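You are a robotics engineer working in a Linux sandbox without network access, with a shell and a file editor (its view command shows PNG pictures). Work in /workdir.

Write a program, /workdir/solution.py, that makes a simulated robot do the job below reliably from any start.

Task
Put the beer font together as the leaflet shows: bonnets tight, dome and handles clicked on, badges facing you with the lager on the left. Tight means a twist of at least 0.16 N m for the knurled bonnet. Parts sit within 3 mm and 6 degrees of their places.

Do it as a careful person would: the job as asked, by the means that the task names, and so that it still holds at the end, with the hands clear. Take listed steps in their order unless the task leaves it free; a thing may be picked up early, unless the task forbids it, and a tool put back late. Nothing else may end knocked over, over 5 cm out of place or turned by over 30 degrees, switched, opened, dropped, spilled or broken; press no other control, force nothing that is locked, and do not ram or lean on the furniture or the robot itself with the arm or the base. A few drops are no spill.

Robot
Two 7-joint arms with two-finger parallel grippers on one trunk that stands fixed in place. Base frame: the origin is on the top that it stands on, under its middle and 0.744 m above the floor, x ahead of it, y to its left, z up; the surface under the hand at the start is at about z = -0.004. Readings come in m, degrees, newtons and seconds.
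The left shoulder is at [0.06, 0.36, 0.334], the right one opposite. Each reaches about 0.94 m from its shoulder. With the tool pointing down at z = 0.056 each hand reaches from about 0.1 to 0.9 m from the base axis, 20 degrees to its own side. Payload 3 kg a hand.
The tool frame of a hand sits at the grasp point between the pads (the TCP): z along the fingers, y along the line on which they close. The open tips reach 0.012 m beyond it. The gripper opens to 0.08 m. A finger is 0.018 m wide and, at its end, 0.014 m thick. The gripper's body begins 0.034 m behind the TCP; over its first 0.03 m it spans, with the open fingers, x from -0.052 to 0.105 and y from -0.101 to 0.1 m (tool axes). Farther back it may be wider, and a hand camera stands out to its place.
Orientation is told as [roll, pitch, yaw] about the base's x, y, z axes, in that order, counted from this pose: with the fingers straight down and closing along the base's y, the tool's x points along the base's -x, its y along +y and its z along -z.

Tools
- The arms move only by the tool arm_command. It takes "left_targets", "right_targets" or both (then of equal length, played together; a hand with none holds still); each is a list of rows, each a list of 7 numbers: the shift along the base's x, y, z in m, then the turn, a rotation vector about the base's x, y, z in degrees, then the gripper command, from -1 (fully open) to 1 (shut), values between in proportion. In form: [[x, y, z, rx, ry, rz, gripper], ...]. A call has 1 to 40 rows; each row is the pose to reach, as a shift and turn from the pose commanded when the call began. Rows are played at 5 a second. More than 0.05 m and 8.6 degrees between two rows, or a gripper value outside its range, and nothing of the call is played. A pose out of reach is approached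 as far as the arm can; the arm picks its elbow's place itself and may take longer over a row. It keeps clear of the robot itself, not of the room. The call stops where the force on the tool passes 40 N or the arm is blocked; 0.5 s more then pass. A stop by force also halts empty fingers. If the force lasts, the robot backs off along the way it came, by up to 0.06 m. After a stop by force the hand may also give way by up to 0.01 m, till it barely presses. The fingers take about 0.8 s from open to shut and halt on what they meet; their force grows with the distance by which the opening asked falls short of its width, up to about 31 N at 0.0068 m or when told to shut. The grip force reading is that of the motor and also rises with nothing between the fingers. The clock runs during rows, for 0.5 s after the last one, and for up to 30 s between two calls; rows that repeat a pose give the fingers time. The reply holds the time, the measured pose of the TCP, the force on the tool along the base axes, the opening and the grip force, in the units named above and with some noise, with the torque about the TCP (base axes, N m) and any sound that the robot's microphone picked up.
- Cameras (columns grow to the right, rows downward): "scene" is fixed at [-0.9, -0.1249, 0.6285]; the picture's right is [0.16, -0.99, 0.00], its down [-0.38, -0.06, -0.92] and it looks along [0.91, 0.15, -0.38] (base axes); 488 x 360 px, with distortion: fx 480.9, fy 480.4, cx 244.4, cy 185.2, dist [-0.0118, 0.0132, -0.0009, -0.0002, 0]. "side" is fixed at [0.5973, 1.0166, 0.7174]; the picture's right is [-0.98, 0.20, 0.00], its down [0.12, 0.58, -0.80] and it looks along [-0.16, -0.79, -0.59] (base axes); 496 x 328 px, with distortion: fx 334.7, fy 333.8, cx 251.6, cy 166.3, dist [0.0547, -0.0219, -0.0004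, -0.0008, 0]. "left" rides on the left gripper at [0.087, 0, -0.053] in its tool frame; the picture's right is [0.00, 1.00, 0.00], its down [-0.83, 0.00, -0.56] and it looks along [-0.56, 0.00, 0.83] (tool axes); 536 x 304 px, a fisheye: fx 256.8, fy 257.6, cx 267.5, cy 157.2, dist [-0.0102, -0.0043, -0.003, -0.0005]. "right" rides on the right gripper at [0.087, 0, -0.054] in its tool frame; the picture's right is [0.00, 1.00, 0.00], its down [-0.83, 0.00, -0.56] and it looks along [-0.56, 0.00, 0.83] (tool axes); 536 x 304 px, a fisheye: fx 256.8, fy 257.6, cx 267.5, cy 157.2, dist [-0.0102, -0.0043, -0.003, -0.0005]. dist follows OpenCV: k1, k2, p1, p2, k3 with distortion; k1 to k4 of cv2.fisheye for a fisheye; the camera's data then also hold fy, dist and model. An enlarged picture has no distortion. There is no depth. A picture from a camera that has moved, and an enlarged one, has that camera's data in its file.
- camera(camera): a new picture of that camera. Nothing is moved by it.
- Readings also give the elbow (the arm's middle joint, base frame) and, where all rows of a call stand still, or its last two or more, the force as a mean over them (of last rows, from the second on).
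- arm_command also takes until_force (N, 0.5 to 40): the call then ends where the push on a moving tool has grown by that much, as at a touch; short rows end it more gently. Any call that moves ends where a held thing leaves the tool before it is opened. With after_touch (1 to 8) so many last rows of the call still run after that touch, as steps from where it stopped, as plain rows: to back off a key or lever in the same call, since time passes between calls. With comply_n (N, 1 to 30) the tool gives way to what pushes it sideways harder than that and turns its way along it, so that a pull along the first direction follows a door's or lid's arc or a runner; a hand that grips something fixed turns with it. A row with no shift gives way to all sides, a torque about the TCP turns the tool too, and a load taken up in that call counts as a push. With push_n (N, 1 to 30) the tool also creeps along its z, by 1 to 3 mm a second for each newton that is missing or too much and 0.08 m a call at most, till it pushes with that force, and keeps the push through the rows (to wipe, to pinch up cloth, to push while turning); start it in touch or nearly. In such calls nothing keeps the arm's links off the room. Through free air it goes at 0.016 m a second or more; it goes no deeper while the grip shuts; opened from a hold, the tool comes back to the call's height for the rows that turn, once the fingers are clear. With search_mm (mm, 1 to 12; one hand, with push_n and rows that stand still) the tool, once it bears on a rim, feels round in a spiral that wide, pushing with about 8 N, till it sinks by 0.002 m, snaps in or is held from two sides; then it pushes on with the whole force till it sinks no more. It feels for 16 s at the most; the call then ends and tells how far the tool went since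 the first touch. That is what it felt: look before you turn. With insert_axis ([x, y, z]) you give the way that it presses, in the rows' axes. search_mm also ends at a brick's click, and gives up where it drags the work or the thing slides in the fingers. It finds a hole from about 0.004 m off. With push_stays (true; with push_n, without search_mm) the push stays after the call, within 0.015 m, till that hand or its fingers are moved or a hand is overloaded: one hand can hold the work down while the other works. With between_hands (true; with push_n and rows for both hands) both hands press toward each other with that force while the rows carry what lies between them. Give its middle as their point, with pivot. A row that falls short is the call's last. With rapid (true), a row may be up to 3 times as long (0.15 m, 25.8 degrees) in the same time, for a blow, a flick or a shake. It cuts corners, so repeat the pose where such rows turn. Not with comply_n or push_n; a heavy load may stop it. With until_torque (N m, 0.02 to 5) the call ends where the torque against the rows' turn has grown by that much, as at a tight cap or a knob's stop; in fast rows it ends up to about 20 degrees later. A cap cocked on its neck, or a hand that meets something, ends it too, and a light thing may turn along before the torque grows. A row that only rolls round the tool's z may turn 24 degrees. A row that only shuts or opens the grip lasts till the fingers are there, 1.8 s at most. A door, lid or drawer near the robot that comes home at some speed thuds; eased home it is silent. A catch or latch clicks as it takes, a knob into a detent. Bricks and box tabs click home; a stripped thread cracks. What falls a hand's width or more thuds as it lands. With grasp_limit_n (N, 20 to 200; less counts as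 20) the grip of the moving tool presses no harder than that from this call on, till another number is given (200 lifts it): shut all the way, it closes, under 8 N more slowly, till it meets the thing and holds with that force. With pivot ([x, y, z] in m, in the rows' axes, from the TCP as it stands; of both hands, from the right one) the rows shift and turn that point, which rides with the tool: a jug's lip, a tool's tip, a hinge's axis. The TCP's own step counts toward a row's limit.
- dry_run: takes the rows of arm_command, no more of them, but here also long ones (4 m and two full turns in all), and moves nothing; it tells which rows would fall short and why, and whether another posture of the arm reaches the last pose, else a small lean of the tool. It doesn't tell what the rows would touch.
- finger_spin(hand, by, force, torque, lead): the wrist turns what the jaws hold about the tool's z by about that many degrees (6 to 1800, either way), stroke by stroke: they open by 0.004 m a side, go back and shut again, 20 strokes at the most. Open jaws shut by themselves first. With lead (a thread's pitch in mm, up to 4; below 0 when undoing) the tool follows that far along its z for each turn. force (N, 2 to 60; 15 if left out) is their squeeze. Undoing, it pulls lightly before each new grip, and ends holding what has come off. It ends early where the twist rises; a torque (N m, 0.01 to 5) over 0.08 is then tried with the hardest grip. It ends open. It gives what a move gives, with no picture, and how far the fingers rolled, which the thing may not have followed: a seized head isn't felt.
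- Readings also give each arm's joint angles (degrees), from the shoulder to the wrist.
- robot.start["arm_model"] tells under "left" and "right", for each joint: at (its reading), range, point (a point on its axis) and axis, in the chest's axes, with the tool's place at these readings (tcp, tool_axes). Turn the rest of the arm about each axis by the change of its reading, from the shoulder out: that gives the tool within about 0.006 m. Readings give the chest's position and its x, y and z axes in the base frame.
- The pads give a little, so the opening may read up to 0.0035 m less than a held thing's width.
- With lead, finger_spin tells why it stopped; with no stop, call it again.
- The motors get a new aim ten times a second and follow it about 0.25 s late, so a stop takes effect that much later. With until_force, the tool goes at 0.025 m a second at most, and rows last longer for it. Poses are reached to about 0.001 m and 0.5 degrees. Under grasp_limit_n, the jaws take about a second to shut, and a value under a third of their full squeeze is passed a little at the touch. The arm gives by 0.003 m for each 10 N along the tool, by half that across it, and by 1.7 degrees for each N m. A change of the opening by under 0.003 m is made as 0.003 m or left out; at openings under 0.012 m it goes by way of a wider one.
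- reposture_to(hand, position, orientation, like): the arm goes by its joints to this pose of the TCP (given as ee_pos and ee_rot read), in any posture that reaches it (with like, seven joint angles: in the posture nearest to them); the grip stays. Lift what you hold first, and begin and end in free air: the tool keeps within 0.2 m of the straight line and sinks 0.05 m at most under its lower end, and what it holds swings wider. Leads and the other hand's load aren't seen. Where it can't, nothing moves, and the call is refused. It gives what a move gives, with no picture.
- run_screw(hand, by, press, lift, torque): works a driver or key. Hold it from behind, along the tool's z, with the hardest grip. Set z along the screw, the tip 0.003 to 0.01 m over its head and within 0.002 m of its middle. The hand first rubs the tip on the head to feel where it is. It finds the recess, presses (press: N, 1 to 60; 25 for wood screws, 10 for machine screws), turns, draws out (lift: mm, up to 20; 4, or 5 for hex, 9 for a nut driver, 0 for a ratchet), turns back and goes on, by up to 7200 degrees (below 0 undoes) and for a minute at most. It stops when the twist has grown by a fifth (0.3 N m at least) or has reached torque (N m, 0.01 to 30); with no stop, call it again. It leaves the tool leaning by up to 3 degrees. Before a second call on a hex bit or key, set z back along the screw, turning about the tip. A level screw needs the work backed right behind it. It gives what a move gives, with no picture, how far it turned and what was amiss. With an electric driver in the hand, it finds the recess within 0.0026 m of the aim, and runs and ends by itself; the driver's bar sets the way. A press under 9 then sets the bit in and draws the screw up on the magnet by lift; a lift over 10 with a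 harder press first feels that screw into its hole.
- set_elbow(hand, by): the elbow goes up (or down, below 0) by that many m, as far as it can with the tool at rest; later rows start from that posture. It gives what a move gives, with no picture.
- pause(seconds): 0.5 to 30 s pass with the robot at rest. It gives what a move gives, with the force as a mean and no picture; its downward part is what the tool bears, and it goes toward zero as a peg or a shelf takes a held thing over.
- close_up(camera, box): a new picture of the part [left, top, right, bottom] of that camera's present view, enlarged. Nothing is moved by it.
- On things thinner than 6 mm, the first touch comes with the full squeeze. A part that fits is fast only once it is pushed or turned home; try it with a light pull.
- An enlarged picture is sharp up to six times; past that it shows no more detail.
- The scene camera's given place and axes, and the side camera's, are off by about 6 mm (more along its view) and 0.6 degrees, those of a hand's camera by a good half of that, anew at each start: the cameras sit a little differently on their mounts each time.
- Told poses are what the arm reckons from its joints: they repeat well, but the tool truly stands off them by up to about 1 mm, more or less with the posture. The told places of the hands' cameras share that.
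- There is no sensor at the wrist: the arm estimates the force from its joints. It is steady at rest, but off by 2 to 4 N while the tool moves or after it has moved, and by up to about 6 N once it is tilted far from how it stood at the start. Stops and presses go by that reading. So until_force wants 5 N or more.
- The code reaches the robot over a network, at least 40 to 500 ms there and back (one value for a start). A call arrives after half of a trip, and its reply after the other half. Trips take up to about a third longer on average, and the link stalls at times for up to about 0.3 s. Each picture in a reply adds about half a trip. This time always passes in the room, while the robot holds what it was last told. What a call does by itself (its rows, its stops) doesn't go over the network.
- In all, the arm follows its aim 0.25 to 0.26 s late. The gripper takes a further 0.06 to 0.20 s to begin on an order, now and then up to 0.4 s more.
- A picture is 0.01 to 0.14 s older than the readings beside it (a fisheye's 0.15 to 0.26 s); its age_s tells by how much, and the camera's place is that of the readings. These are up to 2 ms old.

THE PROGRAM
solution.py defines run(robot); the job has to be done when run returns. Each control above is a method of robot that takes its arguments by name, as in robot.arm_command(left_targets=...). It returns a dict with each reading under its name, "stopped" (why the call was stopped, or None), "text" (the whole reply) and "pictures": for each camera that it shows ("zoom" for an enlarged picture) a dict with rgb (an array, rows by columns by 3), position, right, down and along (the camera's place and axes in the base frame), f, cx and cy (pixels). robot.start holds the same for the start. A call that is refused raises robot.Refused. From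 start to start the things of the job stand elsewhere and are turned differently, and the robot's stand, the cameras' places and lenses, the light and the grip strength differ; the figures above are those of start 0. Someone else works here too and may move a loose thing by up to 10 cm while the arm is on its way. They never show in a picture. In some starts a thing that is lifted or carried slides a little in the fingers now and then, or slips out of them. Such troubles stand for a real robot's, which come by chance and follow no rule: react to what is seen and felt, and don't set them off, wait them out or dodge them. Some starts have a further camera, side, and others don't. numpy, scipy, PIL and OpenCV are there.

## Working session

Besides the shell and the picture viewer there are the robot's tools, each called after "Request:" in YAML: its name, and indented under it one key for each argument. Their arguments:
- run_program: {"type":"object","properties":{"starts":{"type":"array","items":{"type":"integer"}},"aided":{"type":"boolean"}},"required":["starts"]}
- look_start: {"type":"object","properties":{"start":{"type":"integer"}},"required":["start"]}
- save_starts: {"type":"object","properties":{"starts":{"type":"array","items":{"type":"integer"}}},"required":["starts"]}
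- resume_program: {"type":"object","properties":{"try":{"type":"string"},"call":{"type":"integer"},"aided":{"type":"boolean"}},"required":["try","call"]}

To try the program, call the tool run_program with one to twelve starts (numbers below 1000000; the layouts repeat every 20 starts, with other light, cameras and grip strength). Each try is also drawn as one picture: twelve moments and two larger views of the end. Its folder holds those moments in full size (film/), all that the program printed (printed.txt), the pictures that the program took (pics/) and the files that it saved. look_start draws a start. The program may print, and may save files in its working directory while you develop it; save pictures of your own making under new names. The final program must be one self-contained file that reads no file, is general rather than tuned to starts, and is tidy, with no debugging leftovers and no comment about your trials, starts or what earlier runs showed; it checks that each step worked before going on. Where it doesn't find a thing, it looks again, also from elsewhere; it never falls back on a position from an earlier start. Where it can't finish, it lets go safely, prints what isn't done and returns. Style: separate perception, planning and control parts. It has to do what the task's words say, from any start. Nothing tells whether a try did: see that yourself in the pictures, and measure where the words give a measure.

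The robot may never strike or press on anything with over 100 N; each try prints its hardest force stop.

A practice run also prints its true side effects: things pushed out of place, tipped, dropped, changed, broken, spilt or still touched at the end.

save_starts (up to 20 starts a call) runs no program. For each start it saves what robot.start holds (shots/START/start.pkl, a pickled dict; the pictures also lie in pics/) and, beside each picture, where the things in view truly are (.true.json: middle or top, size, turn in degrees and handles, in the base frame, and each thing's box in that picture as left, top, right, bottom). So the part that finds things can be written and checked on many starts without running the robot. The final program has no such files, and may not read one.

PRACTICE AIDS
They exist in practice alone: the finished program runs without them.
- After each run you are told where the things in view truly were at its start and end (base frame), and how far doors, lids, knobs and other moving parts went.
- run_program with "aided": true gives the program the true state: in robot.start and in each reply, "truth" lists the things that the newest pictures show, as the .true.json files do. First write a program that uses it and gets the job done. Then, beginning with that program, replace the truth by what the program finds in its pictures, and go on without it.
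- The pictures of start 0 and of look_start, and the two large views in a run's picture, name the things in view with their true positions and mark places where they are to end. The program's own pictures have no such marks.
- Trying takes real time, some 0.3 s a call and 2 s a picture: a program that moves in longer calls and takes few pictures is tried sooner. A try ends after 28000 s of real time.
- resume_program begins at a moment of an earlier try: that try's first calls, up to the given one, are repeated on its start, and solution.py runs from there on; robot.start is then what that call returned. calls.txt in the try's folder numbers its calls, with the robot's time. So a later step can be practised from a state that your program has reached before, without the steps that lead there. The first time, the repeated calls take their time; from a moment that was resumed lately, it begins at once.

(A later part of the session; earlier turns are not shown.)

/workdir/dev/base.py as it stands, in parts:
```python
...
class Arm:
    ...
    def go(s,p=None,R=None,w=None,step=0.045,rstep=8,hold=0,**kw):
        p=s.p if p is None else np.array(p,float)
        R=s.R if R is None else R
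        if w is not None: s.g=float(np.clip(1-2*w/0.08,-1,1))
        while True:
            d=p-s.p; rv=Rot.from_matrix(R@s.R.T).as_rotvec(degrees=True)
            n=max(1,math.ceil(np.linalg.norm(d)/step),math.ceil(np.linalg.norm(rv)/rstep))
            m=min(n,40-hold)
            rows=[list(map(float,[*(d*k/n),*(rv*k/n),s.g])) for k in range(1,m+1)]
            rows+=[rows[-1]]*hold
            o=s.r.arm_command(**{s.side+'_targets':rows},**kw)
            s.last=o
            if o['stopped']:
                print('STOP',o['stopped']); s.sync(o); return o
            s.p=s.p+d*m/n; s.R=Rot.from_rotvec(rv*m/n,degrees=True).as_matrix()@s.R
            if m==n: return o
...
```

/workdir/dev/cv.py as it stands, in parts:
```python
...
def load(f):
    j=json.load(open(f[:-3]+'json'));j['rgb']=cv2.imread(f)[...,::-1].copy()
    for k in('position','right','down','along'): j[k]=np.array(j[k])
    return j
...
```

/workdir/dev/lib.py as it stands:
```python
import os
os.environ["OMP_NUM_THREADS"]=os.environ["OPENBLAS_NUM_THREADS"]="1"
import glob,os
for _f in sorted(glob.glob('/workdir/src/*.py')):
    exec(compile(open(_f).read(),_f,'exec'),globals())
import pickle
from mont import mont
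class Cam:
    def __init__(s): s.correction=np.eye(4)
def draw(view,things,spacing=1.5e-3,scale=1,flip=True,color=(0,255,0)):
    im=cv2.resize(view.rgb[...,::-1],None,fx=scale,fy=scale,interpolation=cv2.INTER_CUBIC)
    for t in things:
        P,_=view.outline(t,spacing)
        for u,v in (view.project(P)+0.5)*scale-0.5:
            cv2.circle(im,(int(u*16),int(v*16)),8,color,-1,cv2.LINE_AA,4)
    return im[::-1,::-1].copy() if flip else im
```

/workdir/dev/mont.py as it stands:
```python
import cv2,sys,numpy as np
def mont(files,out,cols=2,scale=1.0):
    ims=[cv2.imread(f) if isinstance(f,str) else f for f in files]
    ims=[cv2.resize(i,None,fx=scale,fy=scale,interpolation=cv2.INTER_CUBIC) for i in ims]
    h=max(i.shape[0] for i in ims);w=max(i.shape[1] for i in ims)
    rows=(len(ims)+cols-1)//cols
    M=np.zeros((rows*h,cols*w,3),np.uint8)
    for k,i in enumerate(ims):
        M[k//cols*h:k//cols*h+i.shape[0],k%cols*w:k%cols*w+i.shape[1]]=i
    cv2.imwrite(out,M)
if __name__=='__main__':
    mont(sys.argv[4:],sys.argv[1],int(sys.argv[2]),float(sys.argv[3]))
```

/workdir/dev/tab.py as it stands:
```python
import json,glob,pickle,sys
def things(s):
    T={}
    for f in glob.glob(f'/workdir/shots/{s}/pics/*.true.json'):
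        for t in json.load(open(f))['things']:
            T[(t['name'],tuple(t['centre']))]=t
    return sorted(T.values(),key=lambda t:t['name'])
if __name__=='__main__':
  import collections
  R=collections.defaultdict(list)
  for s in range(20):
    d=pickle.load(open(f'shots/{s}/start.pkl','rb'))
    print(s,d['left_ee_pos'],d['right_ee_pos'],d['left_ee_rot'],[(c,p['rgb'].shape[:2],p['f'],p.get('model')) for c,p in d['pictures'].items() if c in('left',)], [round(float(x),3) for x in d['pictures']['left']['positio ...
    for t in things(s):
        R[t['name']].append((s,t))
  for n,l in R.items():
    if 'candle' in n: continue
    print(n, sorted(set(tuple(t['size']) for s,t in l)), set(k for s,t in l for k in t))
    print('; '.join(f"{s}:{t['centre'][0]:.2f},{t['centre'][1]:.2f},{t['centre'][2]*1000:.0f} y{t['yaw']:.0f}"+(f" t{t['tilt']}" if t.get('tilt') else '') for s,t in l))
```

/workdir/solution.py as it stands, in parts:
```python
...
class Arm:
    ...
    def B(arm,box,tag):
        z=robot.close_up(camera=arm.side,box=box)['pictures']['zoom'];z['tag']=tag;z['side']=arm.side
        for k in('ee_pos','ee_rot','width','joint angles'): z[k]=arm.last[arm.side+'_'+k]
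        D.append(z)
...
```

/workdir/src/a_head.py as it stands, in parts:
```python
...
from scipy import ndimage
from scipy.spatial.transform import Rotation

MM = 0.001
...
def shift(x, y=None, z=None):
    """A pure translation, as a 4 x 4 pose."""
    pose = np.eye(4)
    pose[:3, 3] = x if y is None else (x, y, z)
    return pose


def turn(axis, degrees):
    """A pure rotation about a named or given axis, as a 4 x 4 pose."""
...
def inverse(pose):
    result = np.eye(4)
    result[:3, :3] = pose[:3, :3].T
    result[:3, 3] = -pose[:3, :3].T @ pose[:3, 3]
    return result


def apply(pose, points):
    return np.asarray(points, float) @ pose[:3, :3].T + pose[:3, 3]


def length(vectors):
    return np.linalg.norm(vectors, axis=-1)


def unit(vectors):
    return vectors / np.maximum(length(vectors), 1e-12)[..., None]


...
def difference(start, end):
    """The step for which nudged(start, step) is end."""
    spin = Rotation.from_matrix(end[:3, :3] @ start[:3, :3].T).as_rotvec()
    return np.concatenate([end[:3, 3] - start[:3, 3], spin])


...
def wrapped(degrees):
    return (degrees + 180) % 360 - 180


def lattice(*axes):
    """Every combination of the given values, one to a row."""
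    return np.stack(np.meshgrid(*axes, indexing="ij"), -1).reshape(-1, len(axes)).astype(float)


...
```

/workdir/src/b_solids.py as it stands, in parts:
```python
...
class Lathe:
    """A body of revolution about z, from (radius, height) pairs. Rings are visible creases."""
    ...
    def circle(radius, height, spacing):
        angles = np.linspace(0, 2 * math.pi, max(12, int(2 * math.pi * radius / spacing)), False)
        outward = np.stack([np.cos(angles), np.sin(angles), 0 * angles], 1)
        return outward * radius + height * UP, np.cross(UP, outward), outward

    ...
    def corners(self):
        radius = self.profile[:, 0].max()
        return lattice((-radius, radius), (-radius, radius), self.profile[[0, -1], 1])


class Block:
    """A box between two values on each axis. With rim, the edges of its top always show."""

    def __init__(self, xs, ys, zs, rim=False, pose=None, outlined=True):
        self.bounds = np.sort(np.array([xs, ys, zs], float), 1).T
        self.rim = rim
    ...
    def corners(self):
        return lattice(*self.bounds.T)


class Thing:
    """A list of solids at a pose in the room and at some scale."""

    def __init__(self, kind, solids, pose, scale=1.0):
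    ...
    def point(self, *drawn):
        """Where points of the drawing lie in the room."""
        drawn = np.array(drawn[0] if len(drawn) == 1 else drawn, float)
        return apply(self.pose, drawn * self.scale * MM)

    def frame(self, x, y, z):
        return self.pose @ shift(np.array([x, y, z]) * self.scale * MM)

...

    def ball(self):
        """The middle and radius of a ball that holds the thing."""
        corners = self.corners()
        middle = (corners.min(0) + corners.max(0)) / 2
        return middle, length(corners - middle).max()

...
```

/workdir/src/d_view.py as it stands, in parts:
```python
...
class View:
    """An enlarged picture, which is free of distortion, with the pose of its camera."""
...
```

View /workdir/v/a.png

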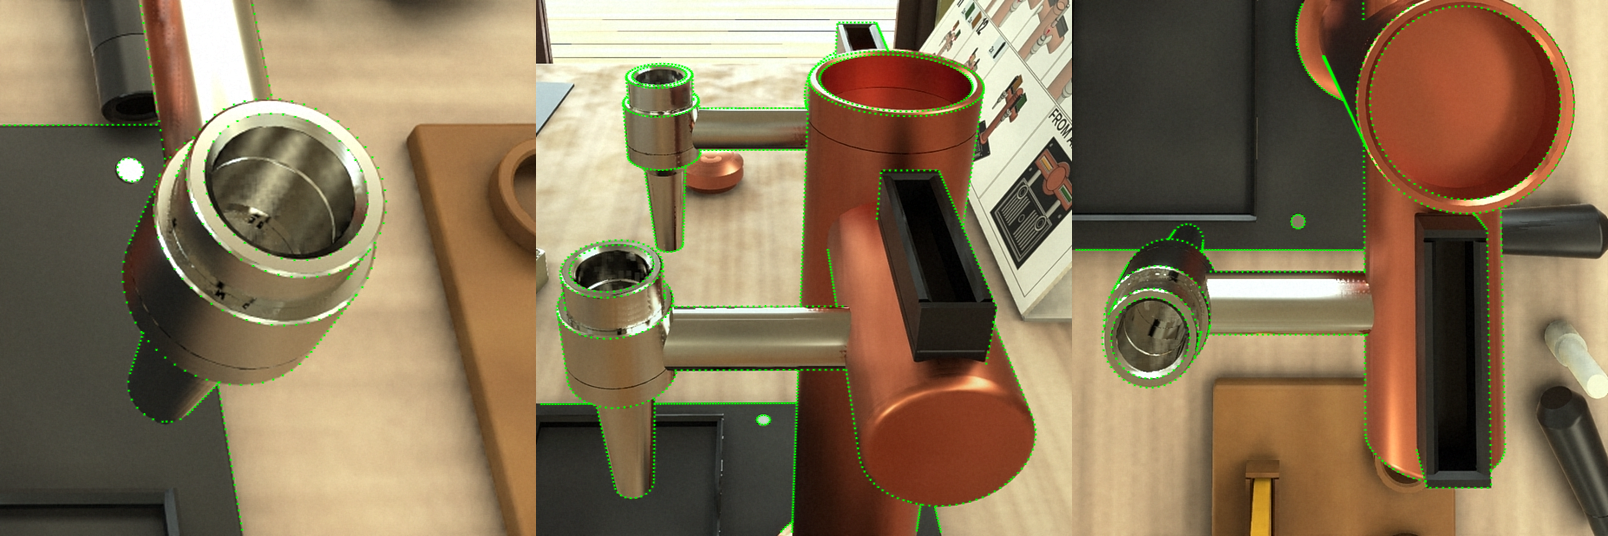

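View /workdir/v/b.png

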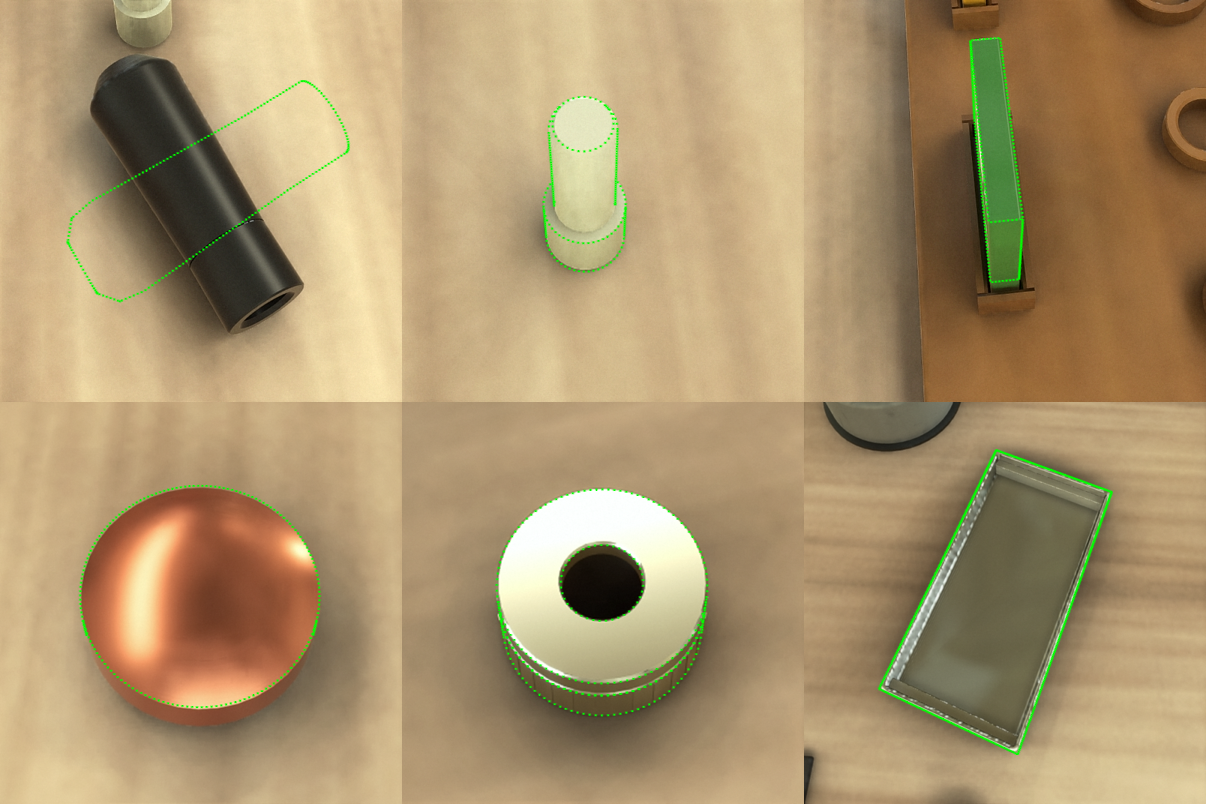

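```bash
cd /workdir
cat > dev/build.sh <<'E'
#!/bin/bash
cd /workdir; cat src/*.py "$@" > solution.py; python3 -m py_compile solution.py; rm -rf __pycache__
E
chmod +x dev/build.sh
cd src; python3 - <<'E'
s=open('b_solids.py').read()
s=s.replace('''        return lattice((-radius, radius), (-radius, radius), self.profile[[0, -1], 1])
''','''        return lattice((-radius, radius), (-radius, radius), self.profile[[0, -1], 1])

    def surface(self, spacing):
        levels = [np.linspace((r0, z0), (r1, z1), int((z1 - z0) / spacing) + 2)
                  for r0, z0, r1, z1 in self.cones]
        return np.vstack([self.circle(*level, spacing)[0]
                          for level in np.unique(np.vstack(levels), axis=0)])
''')
s=s.replace('''        return lattice(*self.bounds.T)
''','''        return lattice(*self.bounds.T)

    def surface(self, spacing):
        points = lattice(*(np.linspace(a, b, int((b - a) / spacing) + 2) for a, b in self.bounds.T))
        return points[(points[:, None] == self.bounds).any((1, 2))]
''')
s=s.replace('''    def ball(self):''','''    def surface(self, spacing):
        return self.point(np.vstack([apply(s.pose, s.surface(spacing / MM)) for s in self.solids]))

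    def ball(self):''')
open('b_solids.py','w').write(s)
E
cat > c_parts.py <<'E'

# The font stands on the origin of its drawing. Its taps point along -x, and +y is on the left.
SIDES = {"left": 1, "right": -1}
PLATE_TOP, COLUMN_TOP, SLOT_TOP, TAP_TOP = 5.0, 234.0, 222.0, 211.7
TRAY_X, TAP_X, TAP_Y = -105.0, -75.0, 62.0


def tap_shape(pose=None):
    return Lathe([(5.5, 138), (8.4, 180), (14, 180), (14, 201.4), (12, 201.4), (12, TAP_TOP)],
                 [(12, TAP_TOP), (9.9, TAP_TOP), (14, 201.4)], pose)


def font_shape():
    solids = [Block((-165, 45), (-110, 110), (0.3, 4.5)),
              Block((TRAY_X - 49, TRAY_X + 49), (-94, 94), (4.5, 11), outlined=False),
              Lathe([(36, 5), (36, 10), (25, 18), (25, COLUMN_TOP)],
                    [(25, COLUMN_TOP), (21.9, COLUMN_TOP)]),
              Lathe([(17, -100), (19, -98), (19, 98), (17, 100)],
                    pose=shift(0, 0, 190) @ turn("x", 90))]
    for side in SIDES.values():
        solids += [Block((-7.6, 7.6), (side * 32.4, side * 91.6), (205, SLOT_TOP)),
                   tap_shape(shift(TAP_X, side * TAP_Y, 0)),
                   Lathe([(8, TAP_X), (8, 0)], pose=shift(0, side * TAP_Y, 190) @ turn("y", 90))]
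        solids += [Lathe([(3.5, 5), (3.5, 6.4)], [(3.5, 6.4)], shift(x, side * 95, 0), False)
                   for x in (-35, 30)]
    return solids


SHAPES = {
    "font": font_shape(),
}

# The hand is drawn in the tool frame.
HAND_BODY = [Block((-23, 23), (-101, 101), (-65, -34)), Block((-32, 32), (-101, 101), (-145, -65)),
             Block((-52, -23), (-18, 18), (-92, -50)), Block((72, 112), (-16, 16), (-98, -48)),
             Block((32, 72), (-8, 8), (-112, -75))]
PAD_MIDDLE, PAD_HALF = 3.2, 8.8


def finger_shape(opening):
    half = opening / MM / 2
    return [Block((-x, x), (side * (half + inner), side * (half + outer)), zs)
            for side in (1, -1)
            for x, inner, outer, zs in ((PAD_HALF, 0, 14, (-5.6, 12)), (10, 6, 20, (-16, -5.6)),
                                        (10.5, 11, 27, (-34, -16)))]


def stand_shape():
    """The fixed parts of the robot, in the base frame: its mast and the feet of its arms."""
    solids = [Lathe([(58, -12), (58, 60), (45, 60), (45, 95)], pose=shift(-15, 0, 0)),
              Block((-140, 62), (-32, 32), (88, 120)),
              Lathe([(27, 0), (27, 900)], pose=shift(-24, 0, 100) @ turn("y", -11))]
    for side in SIDES.values():
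        foot = shift(60, side * 360, 0)
        solids += [Block((-150, 97), (-93, 93), (-12, 1), pose=foot),
                   Block((-155, -20), (-92, 92), (0, 75), pose=foot),
                   Lathe([(82, 0), (74, 50), (60, 140), (58, 215)], pose=foot)]
    return solids

E
cat > g_kin.py <<'E'

# ======================================================================================
# Planning
# ======================================================================================

# For each link: offset along x, offset along z and twist, and balls (x, y, z, radius) that hold it.
LINKS = [
    ((0, 0, 0), [(0, -75, 0, 57), (0, -30, 0, 60), (0, -25, -60, 58), (0, 0, -120, 60)]),
    ((0, 0, -90), [(0, 0, 30, 60), (0, 0, 75, 57), (0, -60, 25, 58), (0, -120, 0, 60),
                   (0, -170, 0, 58)]),
    ((0, 316, 90), [(0, 0, -100, 58), (20, 10, -55, 55), (82, 60, 0, 54), (82, 20, 0, 54)]),
    ((82.5, 0, 90), [(0, 0, 20, 54), (0, 0, 60, 54), (-82, 100, 0, 58), (-60, 55, 10, 55)]),
    ((-82.5, 384, -90), [(0, 0, -220, 58), (0, 35, -175, 50), (0, 70, -125, 36), (0, 85, -70, 36),
                         (0, 82, 0, 50), (0, 35, 0, 52)]),
    ((0, 0, 90), [(0, 0, 5, 52), (45, 5, 0, 52), (88, 35, 0, 50), (88, -10, 0, 50)]),
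    ((88, 0, 90), [(0, 0, 70, 48)]),
]
JOINT_SIGNS = np.array([1, 1, 1, -1, 1, 1, 1])
JOINT_ZEROS = np.array([0, 0, 0, 0, 0, 90, 45])
FLANGE_TO_TOOL = shift(0, 0, 0.207) @ turn("z", 135)
PARKED = np.array([-80.0, -30, 0, 125, 0, 85, 0])


class Kinematics:
    """Postures of one arm, many at a time. The left arm is the mirror image of the right one."""

    def __init__(self, side, start):
        model = start["arm_model"][side]
        self.limits = np.array(model["range"], float).T + [[3], [-3]]
        self.shoulder = np.add(start["chest position"], model["point"][0])
        self.mirror = np.diag([1.0, -SIDES[side], 1, 1])
        self.base = shift(self.shoulder) @ self.mirror
        self.offsets = [turn("x", twist) @ shift(x * MM, 0, z * MM) for (x, z, twist), _ in LINKS]
        self.link_balls = [np.array(balls) * MM for _, balls in LINKS]
        self.radii = np.concatenate(self.link_balls)[:, 3]
        self.ball_link = np.repeat(np.arange(7), [len(balls) for balls in self.link_balls])

    def frames(self, postures):
        """The pose of each link and, last, that of the tool."""
        angles = np.radians(np.atleast_2d(postures) * JOINT_SIGNS + JOINT_ZEROS)
        frames, spin = [self.base], np.tile(np.eye(4), (len(angles), 1, 1))
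        for offset, angle in zip(self.offsets, angles.T):
            spin[:, 0, 0] = spin[:, 1, 1] = np.cos(angle)
            spin[:, 1, 0], spin[:, 0, 1] = np.sin(angle), -np.sin(angle)
            frames.append(frames[-1] @ offset @ spin)
        return np.stack([*frames[1:], frames[-1] @ FLANGE_TO_TOOL @ self.mirror], 1)

    def tool(self, postures):
        return self.frames(postures)[:, -1]

    def balls(self, frames):
        return np.concatenate([carried(frames[:, link], balls[:, :3])
                               for link, balls in enumerate(self.link_balls)], 1)

    def solve(self, poses, seeds, rounds=30):
        """The postures near the seeds that reach the poses, and which of them truly do."""
        postures, solved = np.clip(seeds, *self.limits), np.zeros(len(poses), bool)
        for _ in range(rounds):
            busy = np.flatnonzero(~solved)
            if not len(busy):
                break
            frames = self.frames(postures[busy])
            tool, goal = frames[:, -1], poses[busy]
            spin = Rotation.from_matrix(goal[:, :3, :3] @ tool[:, :3, :3].swapaxes(1, 2))
            error = np.hstack([goal[:, :3, 3] - tool[:, :3, 3], 0.25 * spin.as_rotvec()])
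            axes = frames[:, :7, :3, 2] * (JOINT_SIGNS * self.mirror[1, 1])[:, None]
            levers = tool[:, None, :3, 3] - frames[:, :7, :3, 3]
            effect = np.concatenate([np.cross(axes, levers), 0.25 * axes], 2)
            damping = (1e-5 + 0.1 * (error ** 2).sum(1))[:, None, None] * np.eye(6)
            for _ in range(2):
                pull = np.linalg.solve(effect.swapaxes(1, 2) @ effect + damping, error[..., None])
                wanted = postures[busy] + np.degrees(effect @ pull)[..., 0]
                allowed = np.clip(wanted, *self.limits)
                effect[(allowed != wanted) & (allowed == postures[busy])] = 0
            postures[busy] = allowed
            solved[busy] = length(error) < 3e-4
        return postures, solved

    def seeds(self, poses, lean):
        """Postures that point at the poses, the elbow leaning aside by about that angle."""
        local = np.linalg.inv(self.base) @ poses
        wrist = local[:, :3, 3] - 0.2 * local[:, :3, 2]
        postures = np.tile([-lean, 25 if lean else 0, lean, 135, -lean / 2, 55, 0], (len(poses), 1))
        postures[:, 0] += np.degrees(np.arctan2(wrist[:, 1], wrist[:, 0]))
        rest = self.tool(postures)[:, :3, :3].swapaxes(1, 2) @ poses[:, :3, :3]
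        roll = np.degrees(np.arctan2(rest[:, 1, 0] - rest[:, 0, 1], rest[:, 0, 0] + rest[:, 1, 1]))
        middle = self.limits[:, 6].mean()
        postures[:, 6] = middle + wrapped(roll - middle)
        return postures

    def slack(self, postures):
        """How far the joint nearest to its end is from it."""
        return np.minimum(postures - self.limits[0], self.limits[1] - postures).min(-1)


def carried(poses, points):
    """The points as carried by each of the poses."""
    return points @ poses[:, :3, :3].swapaxes(1, 2) + poses[:, None, :3, 3]

E
cd ../dev; cat > t5.py <<'E'
from lib import *
import time
np.set_printoptions(suppress=True,linewidth=150,precision=1)
st=pickle.load(open('../shots/0/start.pkl','rb'))
for side in SIDES:
    K=Kinematics(side,st);T=K.tool(np.array(st['arm_model'][side]['at']))[0];print(T[:3,3]*1e3,st[side+'_ee_pos'],np.diag(T))
D=pickle.load(open('d1.pkl','rb'))
for d in D[::8]:
    K=Kinematics(d['side'],st);T=shift(d['ee_pos']);T[:3,:3]=Rotation.from_euler('xyz',d['ee_rot'],degrees=True).as_matrix()@np.diag([-1,1,-1])
    q,ok=K.solve(T[None],K.seeds(T[None],0))
    print(d['side'],difference(K.tool(np.array(d['joint angles']))[0],T)*[1e3,1e3,1e3,57,57,57],q[0],ok)
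K=Kinematics('right',st);DOWN=np.diag([-1.,1,-1,1])
for r,z in[(.257,.2),(.21,.02),(.3,.2)]:
  for lean in(0,40,80):
    T=(shift(.06+r,-.36,z)@DOWN)[None];q,ok=K.solve(T,K.seeds(T,lean));B=K.balls(K.frames(q))[0]
    a=K.ball_link<2;b=K.ball_link>=4
    d=length(B[a][:,None]-B[b])-K.radii[a][:,None]-K.radii[b];print(r,z,lean,q[0],ok,d.min(0)*1e3,K.frames(q)[0,3,1,3]*1e3+360)
E
python3 t5.py
```

```text
[609.6 331.4 562.8] [0.479, 0.3373, 0.4072] [-0.6  1.  -0.6  1. ]
[679.7  -1.7 483.4] [0.5757, -0.0625, 0.36] [-0.8  0.9 -0.7  1. ]
right [-253.3  -59.7 -266.4  -51.7   94.5   27.7] [ 30.7  13.8  -0.   95.9  13.6 -11.6  23.5] [ True]
right [ -95.6  -69.2 -116.1  -25.1   34.9   -0.2] [ 47.  -26.9  -0.  141.8  -0.2  24.8  40.9] [ True]
right [ -93.7  -66.7 -110.2  -24.    33.6    0. ] [ 42.2 -28.9   0.  143.5   0.1  24.7  -7.8] [ True]
right [-36.2   3.5 -18.1  -1.4   9.1   4.3] [ 17.9 -32.    0.4 156.6  31.1  36.1 -96.1] [ True]
right [-50.4 -83.1 -77.5 -24.3  19.9  -5.5] [ 48.3 -20.3  -1.2 138.8 -12.   28.6 -87.1] [ True]
right [-26.9 -41.1 -38.1 -12.2   9.9  -2. ] [  46.2  -24.3   -0.8  144.1   -8.7   37.1 -135.5] [ True]
right [-114.5  -48.  -111.3  -22.3   36.3    7.2] [ 38.4 -20.3   1.1 135.6  11.2  24.   79.7] [ True]
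right [ 56.6  -2.9  15.5  -0.8 -14.9   0.1] [  0.7   9.8   0.  132.9   0.2  52.6   0.5] [ True]
left [-59.5 -22.2 -40.9  -6.8  18.    0.1] [ 28.9  -5.5  -6.1 156.7  -1.3  61.  -56.1] [ True]
0.257 0.2 0 [  5.6 -35.8  -6.8 171.   -5.2  40.    3.8] [False] [ 73.7  86.7 112.5 120.9 122.1 118.2 116.  158.6 212.3 195.1 183.4] -21.377734542922667
0.257 0.2 40 [-60.2 -96.   72.  171.   72.8  -9.  -51.5] [False] [ 73.7  96.8 123.  131.2 126.2  82.6  49.5  77.6 120.3 102.2  93.8] 313.8405314934202
0.257 0.2 80 [-119.8   96.   108.   171.   -72.8   -9.    51.6] [False] [ 73.7  44.2   8.8 -14.4   1.9  27.2  57.5  77.6 120.3 102.2  93.8] -314.11023623286496
0.21 0.02 0 [  13.    18.     3.4  161.   136.6   91.5 -120.4] [ True] [ 98.7 144.8 198.9 232.  217.3 178.9 150.6 123.4  98.2 100.  109.6] 44.16200745494598
0.21 0.02 40 [ -40.3   17.1   16.7  166.2 -118.3   84.5   94.1] [ True] [ 85.8  73.3  73.6  75.2  54.4  91.  126.2 106.1  78.8 100.  109.6] -90.8682655742411
0.21 0.02 80 [ -79.5   24.5   48.4  170.  -110.2   70.7   77.5] [ True] [ 76.1  54.6  37.7  22.3  20.8  54.8  82.   63.1  47.8  73.2 109.6] -166.82498485954977
0.3 0.2 0 [-24.1 -35.9  30.2 171.   25.2  46.1 -17.6] [ True] [ 73.7 101.4 118.1 119.9 118.5 100.3  94.3 138.5 191.1 177.9 172.9] 90.00540013738782
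0.3 0.2 40 [-27.7 -37.2  34.5 170.7  28.9  44.9 -20.2] [ True] [ 74.4 103.  119.  121.7 120.   98.9  90.2 134.4 186.9 173.5 168.3] 104.78187910263739
0.3 0.2 80 [-136.8   46.1  127.5  168.9  -45.4   36.6   32.2] [ True] [ 79.   67.6  63.9  56.2  61.3  66.9  82.4 119.4 169.6 155.3 149.7] -179.82919740232455
```

```bash
cd /workdir/dev; sed -i 's/JOINT_SIGNS = np.array(\[1, 1, 1, -1, 1, 1, 1\])/JOINT_SIGNS = np.array([1, 1, 1, -1, 1, -1, 1])/; s/0, 0, 0, 0, 0, 90, 45/0, 0, 0, 0, 0, 180, 45/' ../src/g_kin.py; python3 t5.py
```

```text
[479.  336.9 407.4] [0.479, 0.3373, 0.4072] [-1.  1. -1.  1.]
[575.6 -62.8 360.2] [0.5757, -0.0625, 0.36] [-1.  1. -1.  1.]
right [-0.   0.4  0.  -0.  -0.1  0. ] [ 31.   13.8  -0.3  95.9  13.7 101.6  23.4] [ True]
right [-0.2  0.2  0.1  0.   0.  -0. ] [ 47.  -26.9  -0.  141.8  -0.2  65.2  40.9] [ True]
right [-0.   0.3  0.5  0.1  0.  -0. ] [ 42.2 -28.9   0.  143.5   0.1  65.3  -7.8] [ True]
right [-0.5  0.5 -0.4 -0.1  0.   0. ] [ 17.8 -32.    0.6 156.6  31.2  54.  -96.2] [ True]
right [-0.1  0.2 -0.6 -0.   0.1  0.1] [ 47.7 -20.3  -0.6 138.8 -11.7  61.4 -87.3] [ True]
right [ 0.2 -0.3 -0.3 -0.1  0.1 -0. ] [  45.8  -24.3   -0.3  144.1   -8.4   52.8 -135.7] [ True]
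right [-0.3  0.  -0.3 -0.   0.  -0.1] [ 38.9 -20.3   0.6 135.6  11.   65.9  79.8] [ True]
right [ 0.1  0.3 -0.2  0.   0.   0.1] [  0.7   9.8   0.  132.9   0.2  37.4   0.5] [ True]
left [-0.3  0.  -0.4 -0.   0.1  0. ] [ 28.7  -5.5  -5.8 156.7  -1.2  29.  -56.2] [ True]
0.257 0.2 0 [-57.  -90.4  71.5 171.   71.7  94.  -50. ] [False] [ 73.7  96.8 122.8 130.9 126.   82.6  49.8  79.3 122.4 105.1  97.7] 307.70902064953157
0.257 0.2 40 [-60.2 -96.   72.  171.   72.8  99.  -51.5] [False] [ 73.7  96.8 123.  131.2 126.2  82.6  49.5  77.6 120.3 102.2  93.8] 313.84053149341923
0.257 0.2 80 [-119.8   96.   108.   171.   -72.8   99.    51.6] [False] [ 73.7  44.2   8.8 -14.4   1.9  27.2  57.5  77.6 120.3 102.2  93.8] -314.1102362328661
0.21 0.02 0 [-48.4  34.4  60.  171.   76.3 -30.  -66.6] [False] [ 73.7 104.  131.  139.6 134.5  91.   58.1  71.4  81.6 101.6 119.2] -111.68890264959975
0.21 0.02 40 [ -42.2   17.2   18.3  166.4 -117.7    6.    93.1] [ True] [ 85.2  72.4  71.4  72.5  52.3  89.4 124.9 105.4  76.7  98.6 109.6] -93.82375608986803
0.21 0.02 80 [ -83.5   26.4   51.3  170.4 -109.8   21.6   75.8] [ True] [ 75.1  52.1  33.4  16.5  17.6  49.5  77.   60.   46.7  72.3 109.6] -178.16818567007135
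0.3 0.2 0 [-24.1 -35.9  30.2 171.   25.2  43.9 -17.6] [ True] [ 73.7 101.4 118.1 119.9 118.5 100.3  94.3 138.5 191.1 177.9 172.9] 90.02276647086109
0.3 0.2 40 [-24.4 -36.   30.5 171.   25.5  44.  -17.8] [ True] [ 73.7 101.5 118.1 120.  118.6 100.2  94.  138.2 190.8 177.6 172.6] 91.0393236104457
0.3 0.2 80 [-137.5   45.5  128.2  169.   -44.7   52.9   31.7] [ True] [ 78.8  67.9  65.2  57.9  62.8  67.6  82.5 119.9 170.3 156.1 150.4] -176.09547318052387
```

```bash
cd /workdir/src; cat > h_space.py <<'E'

class Balls:
    """An obstacle made of balls."""

    def __init__(self, middles, radii):
        self.middles, self.radii = middles, radii

    def corners(self):
        return np.vstack([self.middles - self.radii[:, None], self.middles + self.radii[:, None]])

    def distance(self, points):
        return (cdist(points, self.middles) - self.radii).min(1)


class Space:
    """What one arm must keep clear of, with its fingers so far open and perhaps with a load."""

    AMPLE = 0.04
    FROM_ITSELF = 0.012

    def __init__(self, kinematics, obstacles, table, opening, load=None):
        self.kinematics, self.table = kinematics, table
        self.obstacles = [(o, o.corners().min(0), o.corners().max(0)) for o in obstacles]
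        self.fine = self.tool_points(opening, load, 0.005, 0.014)
        self.coarse = self.tool_points(opening, load, 0.015, 0.03)

    @staticmethod
    def tool_points(opening, load, small, large):
        """Points all over the hand and its load, each with the room that it needs."""
        groups = [(Thing("fingers", finger_shape(opening), np.eye(4)).surface(small), 0.0),
                  (Thing("hand", HAND_BODY, np.eye(4)).surface(large), 0.002)]
        if load is not None:
            groups.append((load.surface(2 * small), 0.0))
        return (np.vstack([points for points, _ in groups]),
                np.concatenate([np.full(len(points), room) for points, room in groups]))

    def gap(self, points, radii):
        """The least gap of each row of balls to the obstacles, up to AMPLE."""
        gaps = np.full(len(points), self.AMPLE)
        reach = radii.max() + self.AMPLE
        lows, highs = points.min(1) - reach, points.max(1) + reach
        for obstacle, low, high in self.obstacles:
            rows = np.flatnonzero(((lows < high) & (highs > low)).all(1))
            near = points[rows]
            row, column = np.nonzero(((near > low - reach) & (near < high + reach)).all(2))
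            if len(row):
                depth = obstacle.distance(near[row, column]) - radii[column]
                np.minimum.at(gaps, rows[row], depth)
        return gaps

    def tool_gap(self, poses, fine=True):
        points, room = self.fine if fine else self.coarse
        points = carried(poses, points)
        above = (points[..., 2] - room).min(1) - self.table
        if fine:
            above[above > 0] = self.AMPLE
        return np.minimum(self.gap(points, room), above)

    def arm_gap(self, postures):
        kinematics = self.kinematics
        frames = kinematics.frames(postures)
        balls, radii, link = kinematics.balls(frames), kinematics.radii, kinematics.ball_link
        free, room = balls[:, link >= 2], radii[link >= 2] + 0.008
        gaps = np.minimum(self.gap(free, room), (free[..., 2] - room).min(1) - self.table)
        outer = np.concatenate([balls[:, link >= 4], carried(frames[:, -1], self.coarse[0])], 1)
        room = np.concatenate([radii[link >= 4], self.coarse[1]]) + self.FROM_ITSELF
        for index in np.flatnonzero(link < 2):
            apart = length(outer - balls[:, index, None]) - room - radii[index]
            gaps = np.minimum(gaps, apart.min(1))
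        return gaps

    def whole_gap(self, postures):
        return np.minimum(self.arm_gap(postures),
                          self.tool_gap(self.kinematics.tool(postures), fine=False))

    def reach(self, paths, leans=(0, 35, -35, 75, -75), also=None):
        """The best postures along each path of tool poses, and their cost (inf if there are none).

        Postures are sought for the first pose of a path and followed from there.
        """
        kinematics = self.kinematics
        best = np.zeros((*paths.shape[:2], 7))
        costs = np.full(len(paths), np.inf)
        starts = [kinematics.seeds(paths[:, 0], lean) for lean in leans] if len(paths) else []
        if also is not None:
            starts.append(np.tile(also, (len(paths), 1)))
        for seeds in starts:
            rows = np.flatnonzero(costs > 0.3)
            postures, cost = seeds[rows, None], np.zeros(len(rows))
            for step in range(paths.shape[1]):
                found, good = kinematics.solve(paths[rows, step], postures[:, -1])
                if step:
                    good &= np.abs(found - postures[:, -1]).max(1) < 28
                postures = np.concatenate([postures, found[:, None]], 1)[good]
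                rows, cost = rows[good], cost[good]
                if not len(rows):
                    break
                cost = np.maximum(cost, self.awkwardness(postures[:, -1]))
            better = cost < costs[rows]
            if better.any():
                best[rows[better]], costs[rows[better]] = postures[better, 1:], cost[better]
        return best, costs

    def awkwardness(self, postures):
        """Grows near obstacles, near the joints' ends and with a low or stretched elbow."""
        gap = self.arm_gap(postures)
        elbow = self.kinematics.frames(postures)[:, 3, 2, 3]
        cost = (1.5 * (1 - gap / self.AMPLE) ** 2
                + np.clip(1 - self.kinematics.slack(postures) / 12, 0, 1) ** 2
                + 3 * np.maximum(0.55 - elbow, 0)
                + np.clip(1 - (postures[:, 3] - 27) / 30, 0, 2) ** 2)
        return np.where(gap > 0, cost, np.inf)

    def route(self, start, goal, avoid=()):
        """Postures that lead from start to goal in straight moves of the joints, or None."""
        kinematics = self.kinematics
        ends = np.array([start, goal])
        end_points = kinematics.tool(ends)[:, :3, 3]
        end_gaps = np.minimum(self.whole_gap(ends) - 0.002, 0.008)

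        def clear(postures):
            away = cdist(kinematics.tool(postures)[:, :3, 3], end_points)
            return self.whole_gap(postures) > np.minimum((end_gaps + 0.12 * away).min(1), 0.025)

        def passable(a, b):
            if any(np.abs(np.concatenate([a, b]) - move).max() < 3 for move in avoid):
                return False
            postures = np.linspace(a, b, int(length((b - a) * JOINT_LEVERS) / 0.8) + 3)
            track = kinematics.tool(postures)[:, :3, 3]
            if (track[:, 2].min() < track[[0, -1], 2].min() - 0.035
                    or length(track - np.linspace(track[0], track[-1], len(track))).max() > 0.16):
                return False
            return clear(postures[1::6]).all() and clear(postures).all()

        if passable(start, goal):
            return [goal]
        random = np.random.default_rng(len(avoid))
        nodes, known = ends, {(0, 1): False}
        for spread in (0, 12, 25, 40):
            extra = self.raised(np.linspace(start, goal, 5))
            if spread:
                extra = np.vstack([nodes, extra])
                extra = extra[random.integers(len(extra), size=90)]
                extra = np.clip(extra + random.normal(0, spread, extra.shape), *kinematics.limits)
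            nodes = np.vstack([nodes, extra[clear(extra)]])
            weights = cdist(nodes * JOINT_LEVERS, nodes * JOINT_LEVERS) + 8
            for _ in range(150):
                for (i, j), good in known.items():
                    if not good:
                        weights[i, j] = weights[j, i] = np.inf
                before = dijkstra(weights, indices=1, return_predecessors=True)[1]
                if before[0] < 0:
                    break
                chain = [0]
                while chain[-1] != 1:
                    chain.append(before[chain[-1]])
                for pair in zip(chain, chain[1:]):
                    if pair not in known:
                        known[pair] = passable(*nodes[list(pair)])
                    if not known[pair]:
                        break
                else:
                    return list(nodes[chain[1:]])
        return None

    def raised(self, postures):
        """The postures, and others like them with the tool higher or farther from the shoulder."""
        kinematics, found = self.kinematics, [postures[1:-1]]
        tools = kinematics.tool(postures)
        outward = unit((tools[:, :3, 3] - kinematics.shoulder) * [1, 1, 0])
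        for rise, out in ((0.06, 0), (0.14, 0), (0.25, 0), (0.36, 0), (0.05, 0.08), (0.3, 0.1),
                          (0.05, -0.08), (0.3, -0.08)):
            poses = tools.copy()
            poses[:, :3, 3] += outward * out
            poses[:, 2, 3] = np.minimum(poses[:, 2, 3] + rise, 0.5)
            solutions, good = kinematics.solve(poses, postures)
            found.append(solutions[good])
        return np.vstack(found)

E
sed -i 's/^from scipy.spatial.transform/from scipy.sparse.csgraph import dijkstra\nfrom scipy.spatial.distance import cdist\nfrom scipy.spatial.transform/' a_head.py
sed -i 's/^FLANGE_TO_TOOL/JOINT_LEVERS = np.array([0.6, 0.6, 0.5, 0.5, 0.3, 0.3, 0.15])\nFLANGE_TO_TOOL/' g_kin.py
sed -i 's/^UP = .*/&\nDOWNWARD = np.diag([-1.0, 1, -1, 1])/' a_head.py
cat > m_control.py <<'E'

# ======================================================================================
# Control
# ======================================================================================

class Setback(Exception):
    """A step did not work; it may be tried again."""


class Arm:
    """Moves one arm and its fingers. Both arms share the newest readings."""

    WIDEST = 0.08

    def __init__(self, robot, side, readings):
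        self.robot, self.side, self.readings = robot, side, readings
        self.kinematics = Kinematics(side, robot.start)
        self.opening = self.WIDEST
        self.load = None
        self.resting = True
        self.camera = Camera(self, robot.start["pictures"][side])

    def reading(self, name):
        return np.array(self.readings[f"{self.side}_{name}"], float)

    @property
    def pose(self):
        pose = shift(self.reading("ee_pos"))
        pose[:3, :3] = Rotation.from_euler("xyz", self.reading("ee_rot"), degrees=True).as_matrix()
        return pose @ DOWNWARD

    @property
    def posture(self):
        return self.reading("joint angles")

    @property
    def width(self):
        return float(self.reading("width"))

    def hand(self):
        return Thing("hand", finger_shape(self.width) + HAND_BODY[:1], self.pose)

    def obstacle(self):
        """This arm as the other one has to see it."""
        kinematics = self.kinematics
        hand = apply(self.pose, np.array([(0, 0, -20), (0, 65, -75), (0, -65, -75), (70, 0, -75)]) * MM)
        return Balls(np.vstack([kinematics.balls(kinematics.frames(self.posture))[0], hand]),
                     np.concatenate([kinematics.radii, [0.06] * len(hand)]) + Space.FROM_ITSELF)

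    def call(self, name, **arguments):
        reply = getattr(self.robot, name)(**arguments)
        self.readings.clear()
        self.readings.update(reply)
        self.resting = name == "pause"
        return reply

    def rest(self, seconds=0.5):
        return self.call("pause", seconds=seconds)

    def row(self, step):
        grip = np.clip(1 - 2 * self.opening / self.WIDEST, -1, 1)
        return [*map(float, step[:3]), *map(float, np.degrees(step[3:6])), float(grip)]

    def play(self, steps, **options):
        return self.call("arm_command", **{f"{self.side}_targets": [self.row(s) for s in steps]},
                         **options)

    def move(self, goal, speed=0.1, **options):
        """Moves the tool straight to a pose."""
        step = difference(self.pose, goal)
        count = math.ceil(max(length(step[:3]) / (speed * 0.2), length(step[3:]) / 0.1, 1))
        count = min(count, 40)
        return self.play([step * (k + 1) / count for k in range(count)], **options)

    def set_opening(self, opening, **options):
        self.opening = opening
        return self.play([np.zeros(6)] * 3, **options)

    def travel(self, space, goal):
        """Goes round the obstacles to a posture."""
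        refused = []
        while len(refused) < 6:
            route = space.route(self.posture, goal, refused)
            if route is None:
                break
            for posture in route:
                if not self.reposture(posture):
                    refused.append(np.concatenate([self.posture, posture]))
                    break
            else:
                return
        raise Setback(f"the {self.side} arm finds no way")

    def reposture(self, posture):
        pose = self.kinematics.tool(posture)[0] @ DOWNWARD
        angles = Rotation.from_matrix(pose[:3, :3]).as_euler("xyz", degrees=True)
        try:
            reply = self.call("reposture_to", hand=self.side, position=pose[:3, 3].tolist(),
                              orientation=angles.tolist(), like=posture.tolist())
        except self.robot.Refused:
            return False
        if reply["stopped"]:
            raise Setback(reply["stopped"])
        return np.abs(self.posture - posture).max() < 8


class Camera:
    """The camera on a hand. Its correction says how it truly sits on its mount."""

    def __init__(self, arm, picture):
        self.arm = arm
        self.correction = np.eye(4)
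        self.focal = np.array([picture["f"], picture["fy"]])
        self.centre = np.array([picture["cx"], picture["cy"]])
        self.size = np.array(picture["rgb"].shape[1::-1])
        self.mount = inverse(arm.pose) @ View(picture, self).told

    def enlarge(self, box):
        arm = self.arm
        if not arm.resting:
            arm.rest()
        reply = arm.robot.close_up(camera=arm.side, box=[float(value) for value in box])
        return View(reply["pictures"]["zoom"], self, [arm.hand()])

    def view_of(self, middle, radius):
        """An enlarged picture of a ball in the room."""
        local = apply(inverse(self.arm.pose @ self.mount @ self.correction), middle)
        aside = math.atan2(length(local[:2]), local[2])
        pixel = np.clip(self.centre + self.focal * aside * unit(local[:2]), 0, self.size)
        half = np.clip(self.focal[0] * math.atan(radius / length(local)), 25, 150)
        return self.enlarge([*np.maximum(pixel - half, 0), *np.minimum(pixel + half, self.size)])

E
cd ../dev; cat > dbg.py <<'E'

import pickle, time
class Spy:
    "logs every call; keeps the pictures' data"
    def __init__(s,robot):
        s.r=robot;s.start=robot.start;s.Refused=robot.Refused;s.n=0;s.f=open('log.txt','w');s.t0=time.time()
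    def log(s,*a):
        print(*a,file=s.f,flush=True)
    def __getattr__(s,name):
        def call(**kw):
            side=kw.get('hand') or kw.get('camera') or ('left' if 'left_targets' in kw else 'right' if 'right_targets' in kw else s.__dict__.get('side','left'))
            s.side=side
            brief={k:(v if not k.endswith('targets') else (len(v),np.round(np.array(v[-1])*[1e3,1e3,1e3,1,1,1,1],1).tolist())) for k,v in kw.items() if k not in('hand','camera','position','orientation','like','box')}
            try: o=getattr(s.r,name)(**kw)
            except s.Refused as e:
                s.log('   REFUSED',name,side,np.round(kw.get('like',[])),np.round(kw.get('position',[]),3),e);raise
            s.n+=1
            if 'time' in o and name!='pause':
                std=('stopped','text','time','pictures','truth','chest position','chest axes')
                extra={k:v for k,v in o.items() if k not in std and not k.startswith(('left_','right_')) and 'joints allow' not in k}
                s.log(f"   #{s.n} t{o['time']:.0f}/{time.time()-s.t0:.0f}",name[:6],side[0],brief or '',o[side+'_ee_pos'],o[side+'_ee_rot'],'F',o[side+'_force'],'w',o[side+'_width'],o[side+'_gripper_force'],np.round(o[side+'_joint angles']).astype(int).tolist() if name=='reposture_to' else '',o['stopped'] or '',extra or '')
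            if 'truth' in o: s.truth=o['truth']
            return o
        return call
def pack(v):
    return dict(jpg=cv2.imencode('.png',v.rgb)[1],f=v.focal,cx=v.centre[0],cy=v.centre[1],told=v.told,side=v.camera.arm.side,corr=v.camera.correction.copy(),hand=(v.hand[0].pose,v.hand[0].solids[0].bounds[0,1]*2e-3))
E
cat > e5.py <<'E'
def run(robot):
    robot=Spy(robot);rd=dict(robot.start)
    arms={s:Arm(robot,s,rd) for s in SIDES};D=[]
    stand=Thing('stand',stand_shape(),np.eye(4))
    def space(a): return Space(a.kinematics,[stand]+[o.obstacle() for o in arms.values() if o is not a],0.29,0.08)
    for a in sorted(arms.values(),key=lambda a:-a.pose[1,3]*SIDES[a.side]): a.travel(space(a),PARKED)
    for side,a in arms.items():
        sg=-SIDES[side]
        for k,(x,y,yaw) in enumerate([(0.38,-0.48,-10),(0.50,-0.22,15),(0.36,-0.04,50),(0.17,-0.12,65)]):
            R=turn('z',yaw*sg)@turn('y',25)@DOWNWARD
            T=shift(np.array([x,y*sg,0.53])-(R@a.camera.mount)[:3,3])@R
            sp=space(a);q,c=sp.reach(T[None,None]);robot.log(k,c,q.round(),sp.whole_gap(q[0]))
            a.travel(sp,q[0,0])
            for box in([160,0,376,225],[60,20,200,225],[336,20,476,225]):
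                D.append(('s',k,pack(a.camera.enlarge(box))))
            if k in(0,1):
                for s in(1,-1): D.append(('f',k,pack(a.camera.view_of(apply(a.pose,[0.006,s*0.046,0.003]),0.016))))
        a.travel(space(a),PARKED)
    pickle.dump(D,open('survey.pkl','wb'))
E
./build.sh dev/dbg.py dev/e5.py
```

```text
(no output)
```

Request:
run_program:
  starts: [0]

```text
start 0: the program ran to its end; ended at 64 s after 55 calls; force stops 0; side effects: none; picture: runs/007_start0/film.png
truly, at the start (base frame, m): steel drip tray middle [0.437, 0.467, 0.008], turned 157.0 degrees; black drip grid middle [-0.059, 0.15, 0.006], turned -170.0 degrees; red seat seal middle [0.198, 0.075, 0.0], turned 0.0 degrees; white piston middle [0.336, -0.084, 0.021], turned -158.0 degrees; yellow lager badge middle [0.135, -0.001, 0.035], turned -139.0 degrees; red seat seal middle [0.379, 0.264, 0.0], turned 91.0 degrees; white piston middle [0.122, -0.078, 0.031], turned 108.0 degrees; green cider badge middle [0.059, -0.066, 0.035], turned -139.0 degrees; knurled bonnet middle [0.473, 0.035, 0.003], turned -125.0 degrees; black tap handle middle [0.212, -0.089, 0.013], turned 16.0 degrees; knurled bonnet middle [0.547, 0.022, 0.003], turned -35.0 degrees; black tap handle middle [0.149, -0.197, 0.008], turned 105.0 degrees; copper dome cap middle [0.602, 0.298, 0.01], turned 168.0 degrees; pillar candle middle [0.637, -0.354, 0.172], turned 41.0 degrees; font leaflet middle [0.751, 0.178, 0.124], turned -137.0 degrees; pillar candle middle [0.539, -0.439, 0.164], turned 41.0 degrees
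truly, at the end (base frame, m): steel drip tray middle [0.437, 0.467, 0.008], turned 157.0 degrees; black drip grid middle [-0.059, 0.15, 0.006], turned -170.0 degrees; red seat seal middle [0.198, 0.075, 0.0], turned 0.0 degrees; white piston middle [0.336, -0.084, 0.021], turned -158.0 degrees; yellow lager badge middle [0.135, -0.001, 0.035], turned -139.0 degrees; red seat seal middle [0.379, 0.264, 0.0], turned 91.0 degrees; white piston middle [0.122, -0.078, 0.031], turned 108.0 degrees; green cider badge middle [0.059, -0.066, 0.035], turned -139.0 degrees; knurled bonnet middle [0.473, 0.035, 0.003], turned -125.0 degrees; black tap handle middle [0.212, -0.089, 0.013], turned 16.0 degrees; knurled bonnet middle [0.547, 0.022, 0.003], turned -35.0 degrees; black tap handle middle [0.149, -0.197, 0.008], turned 105.0 degrees; copper dome cap middle [0.602, 0.298, 0.01], turned 168.0 degrees
```

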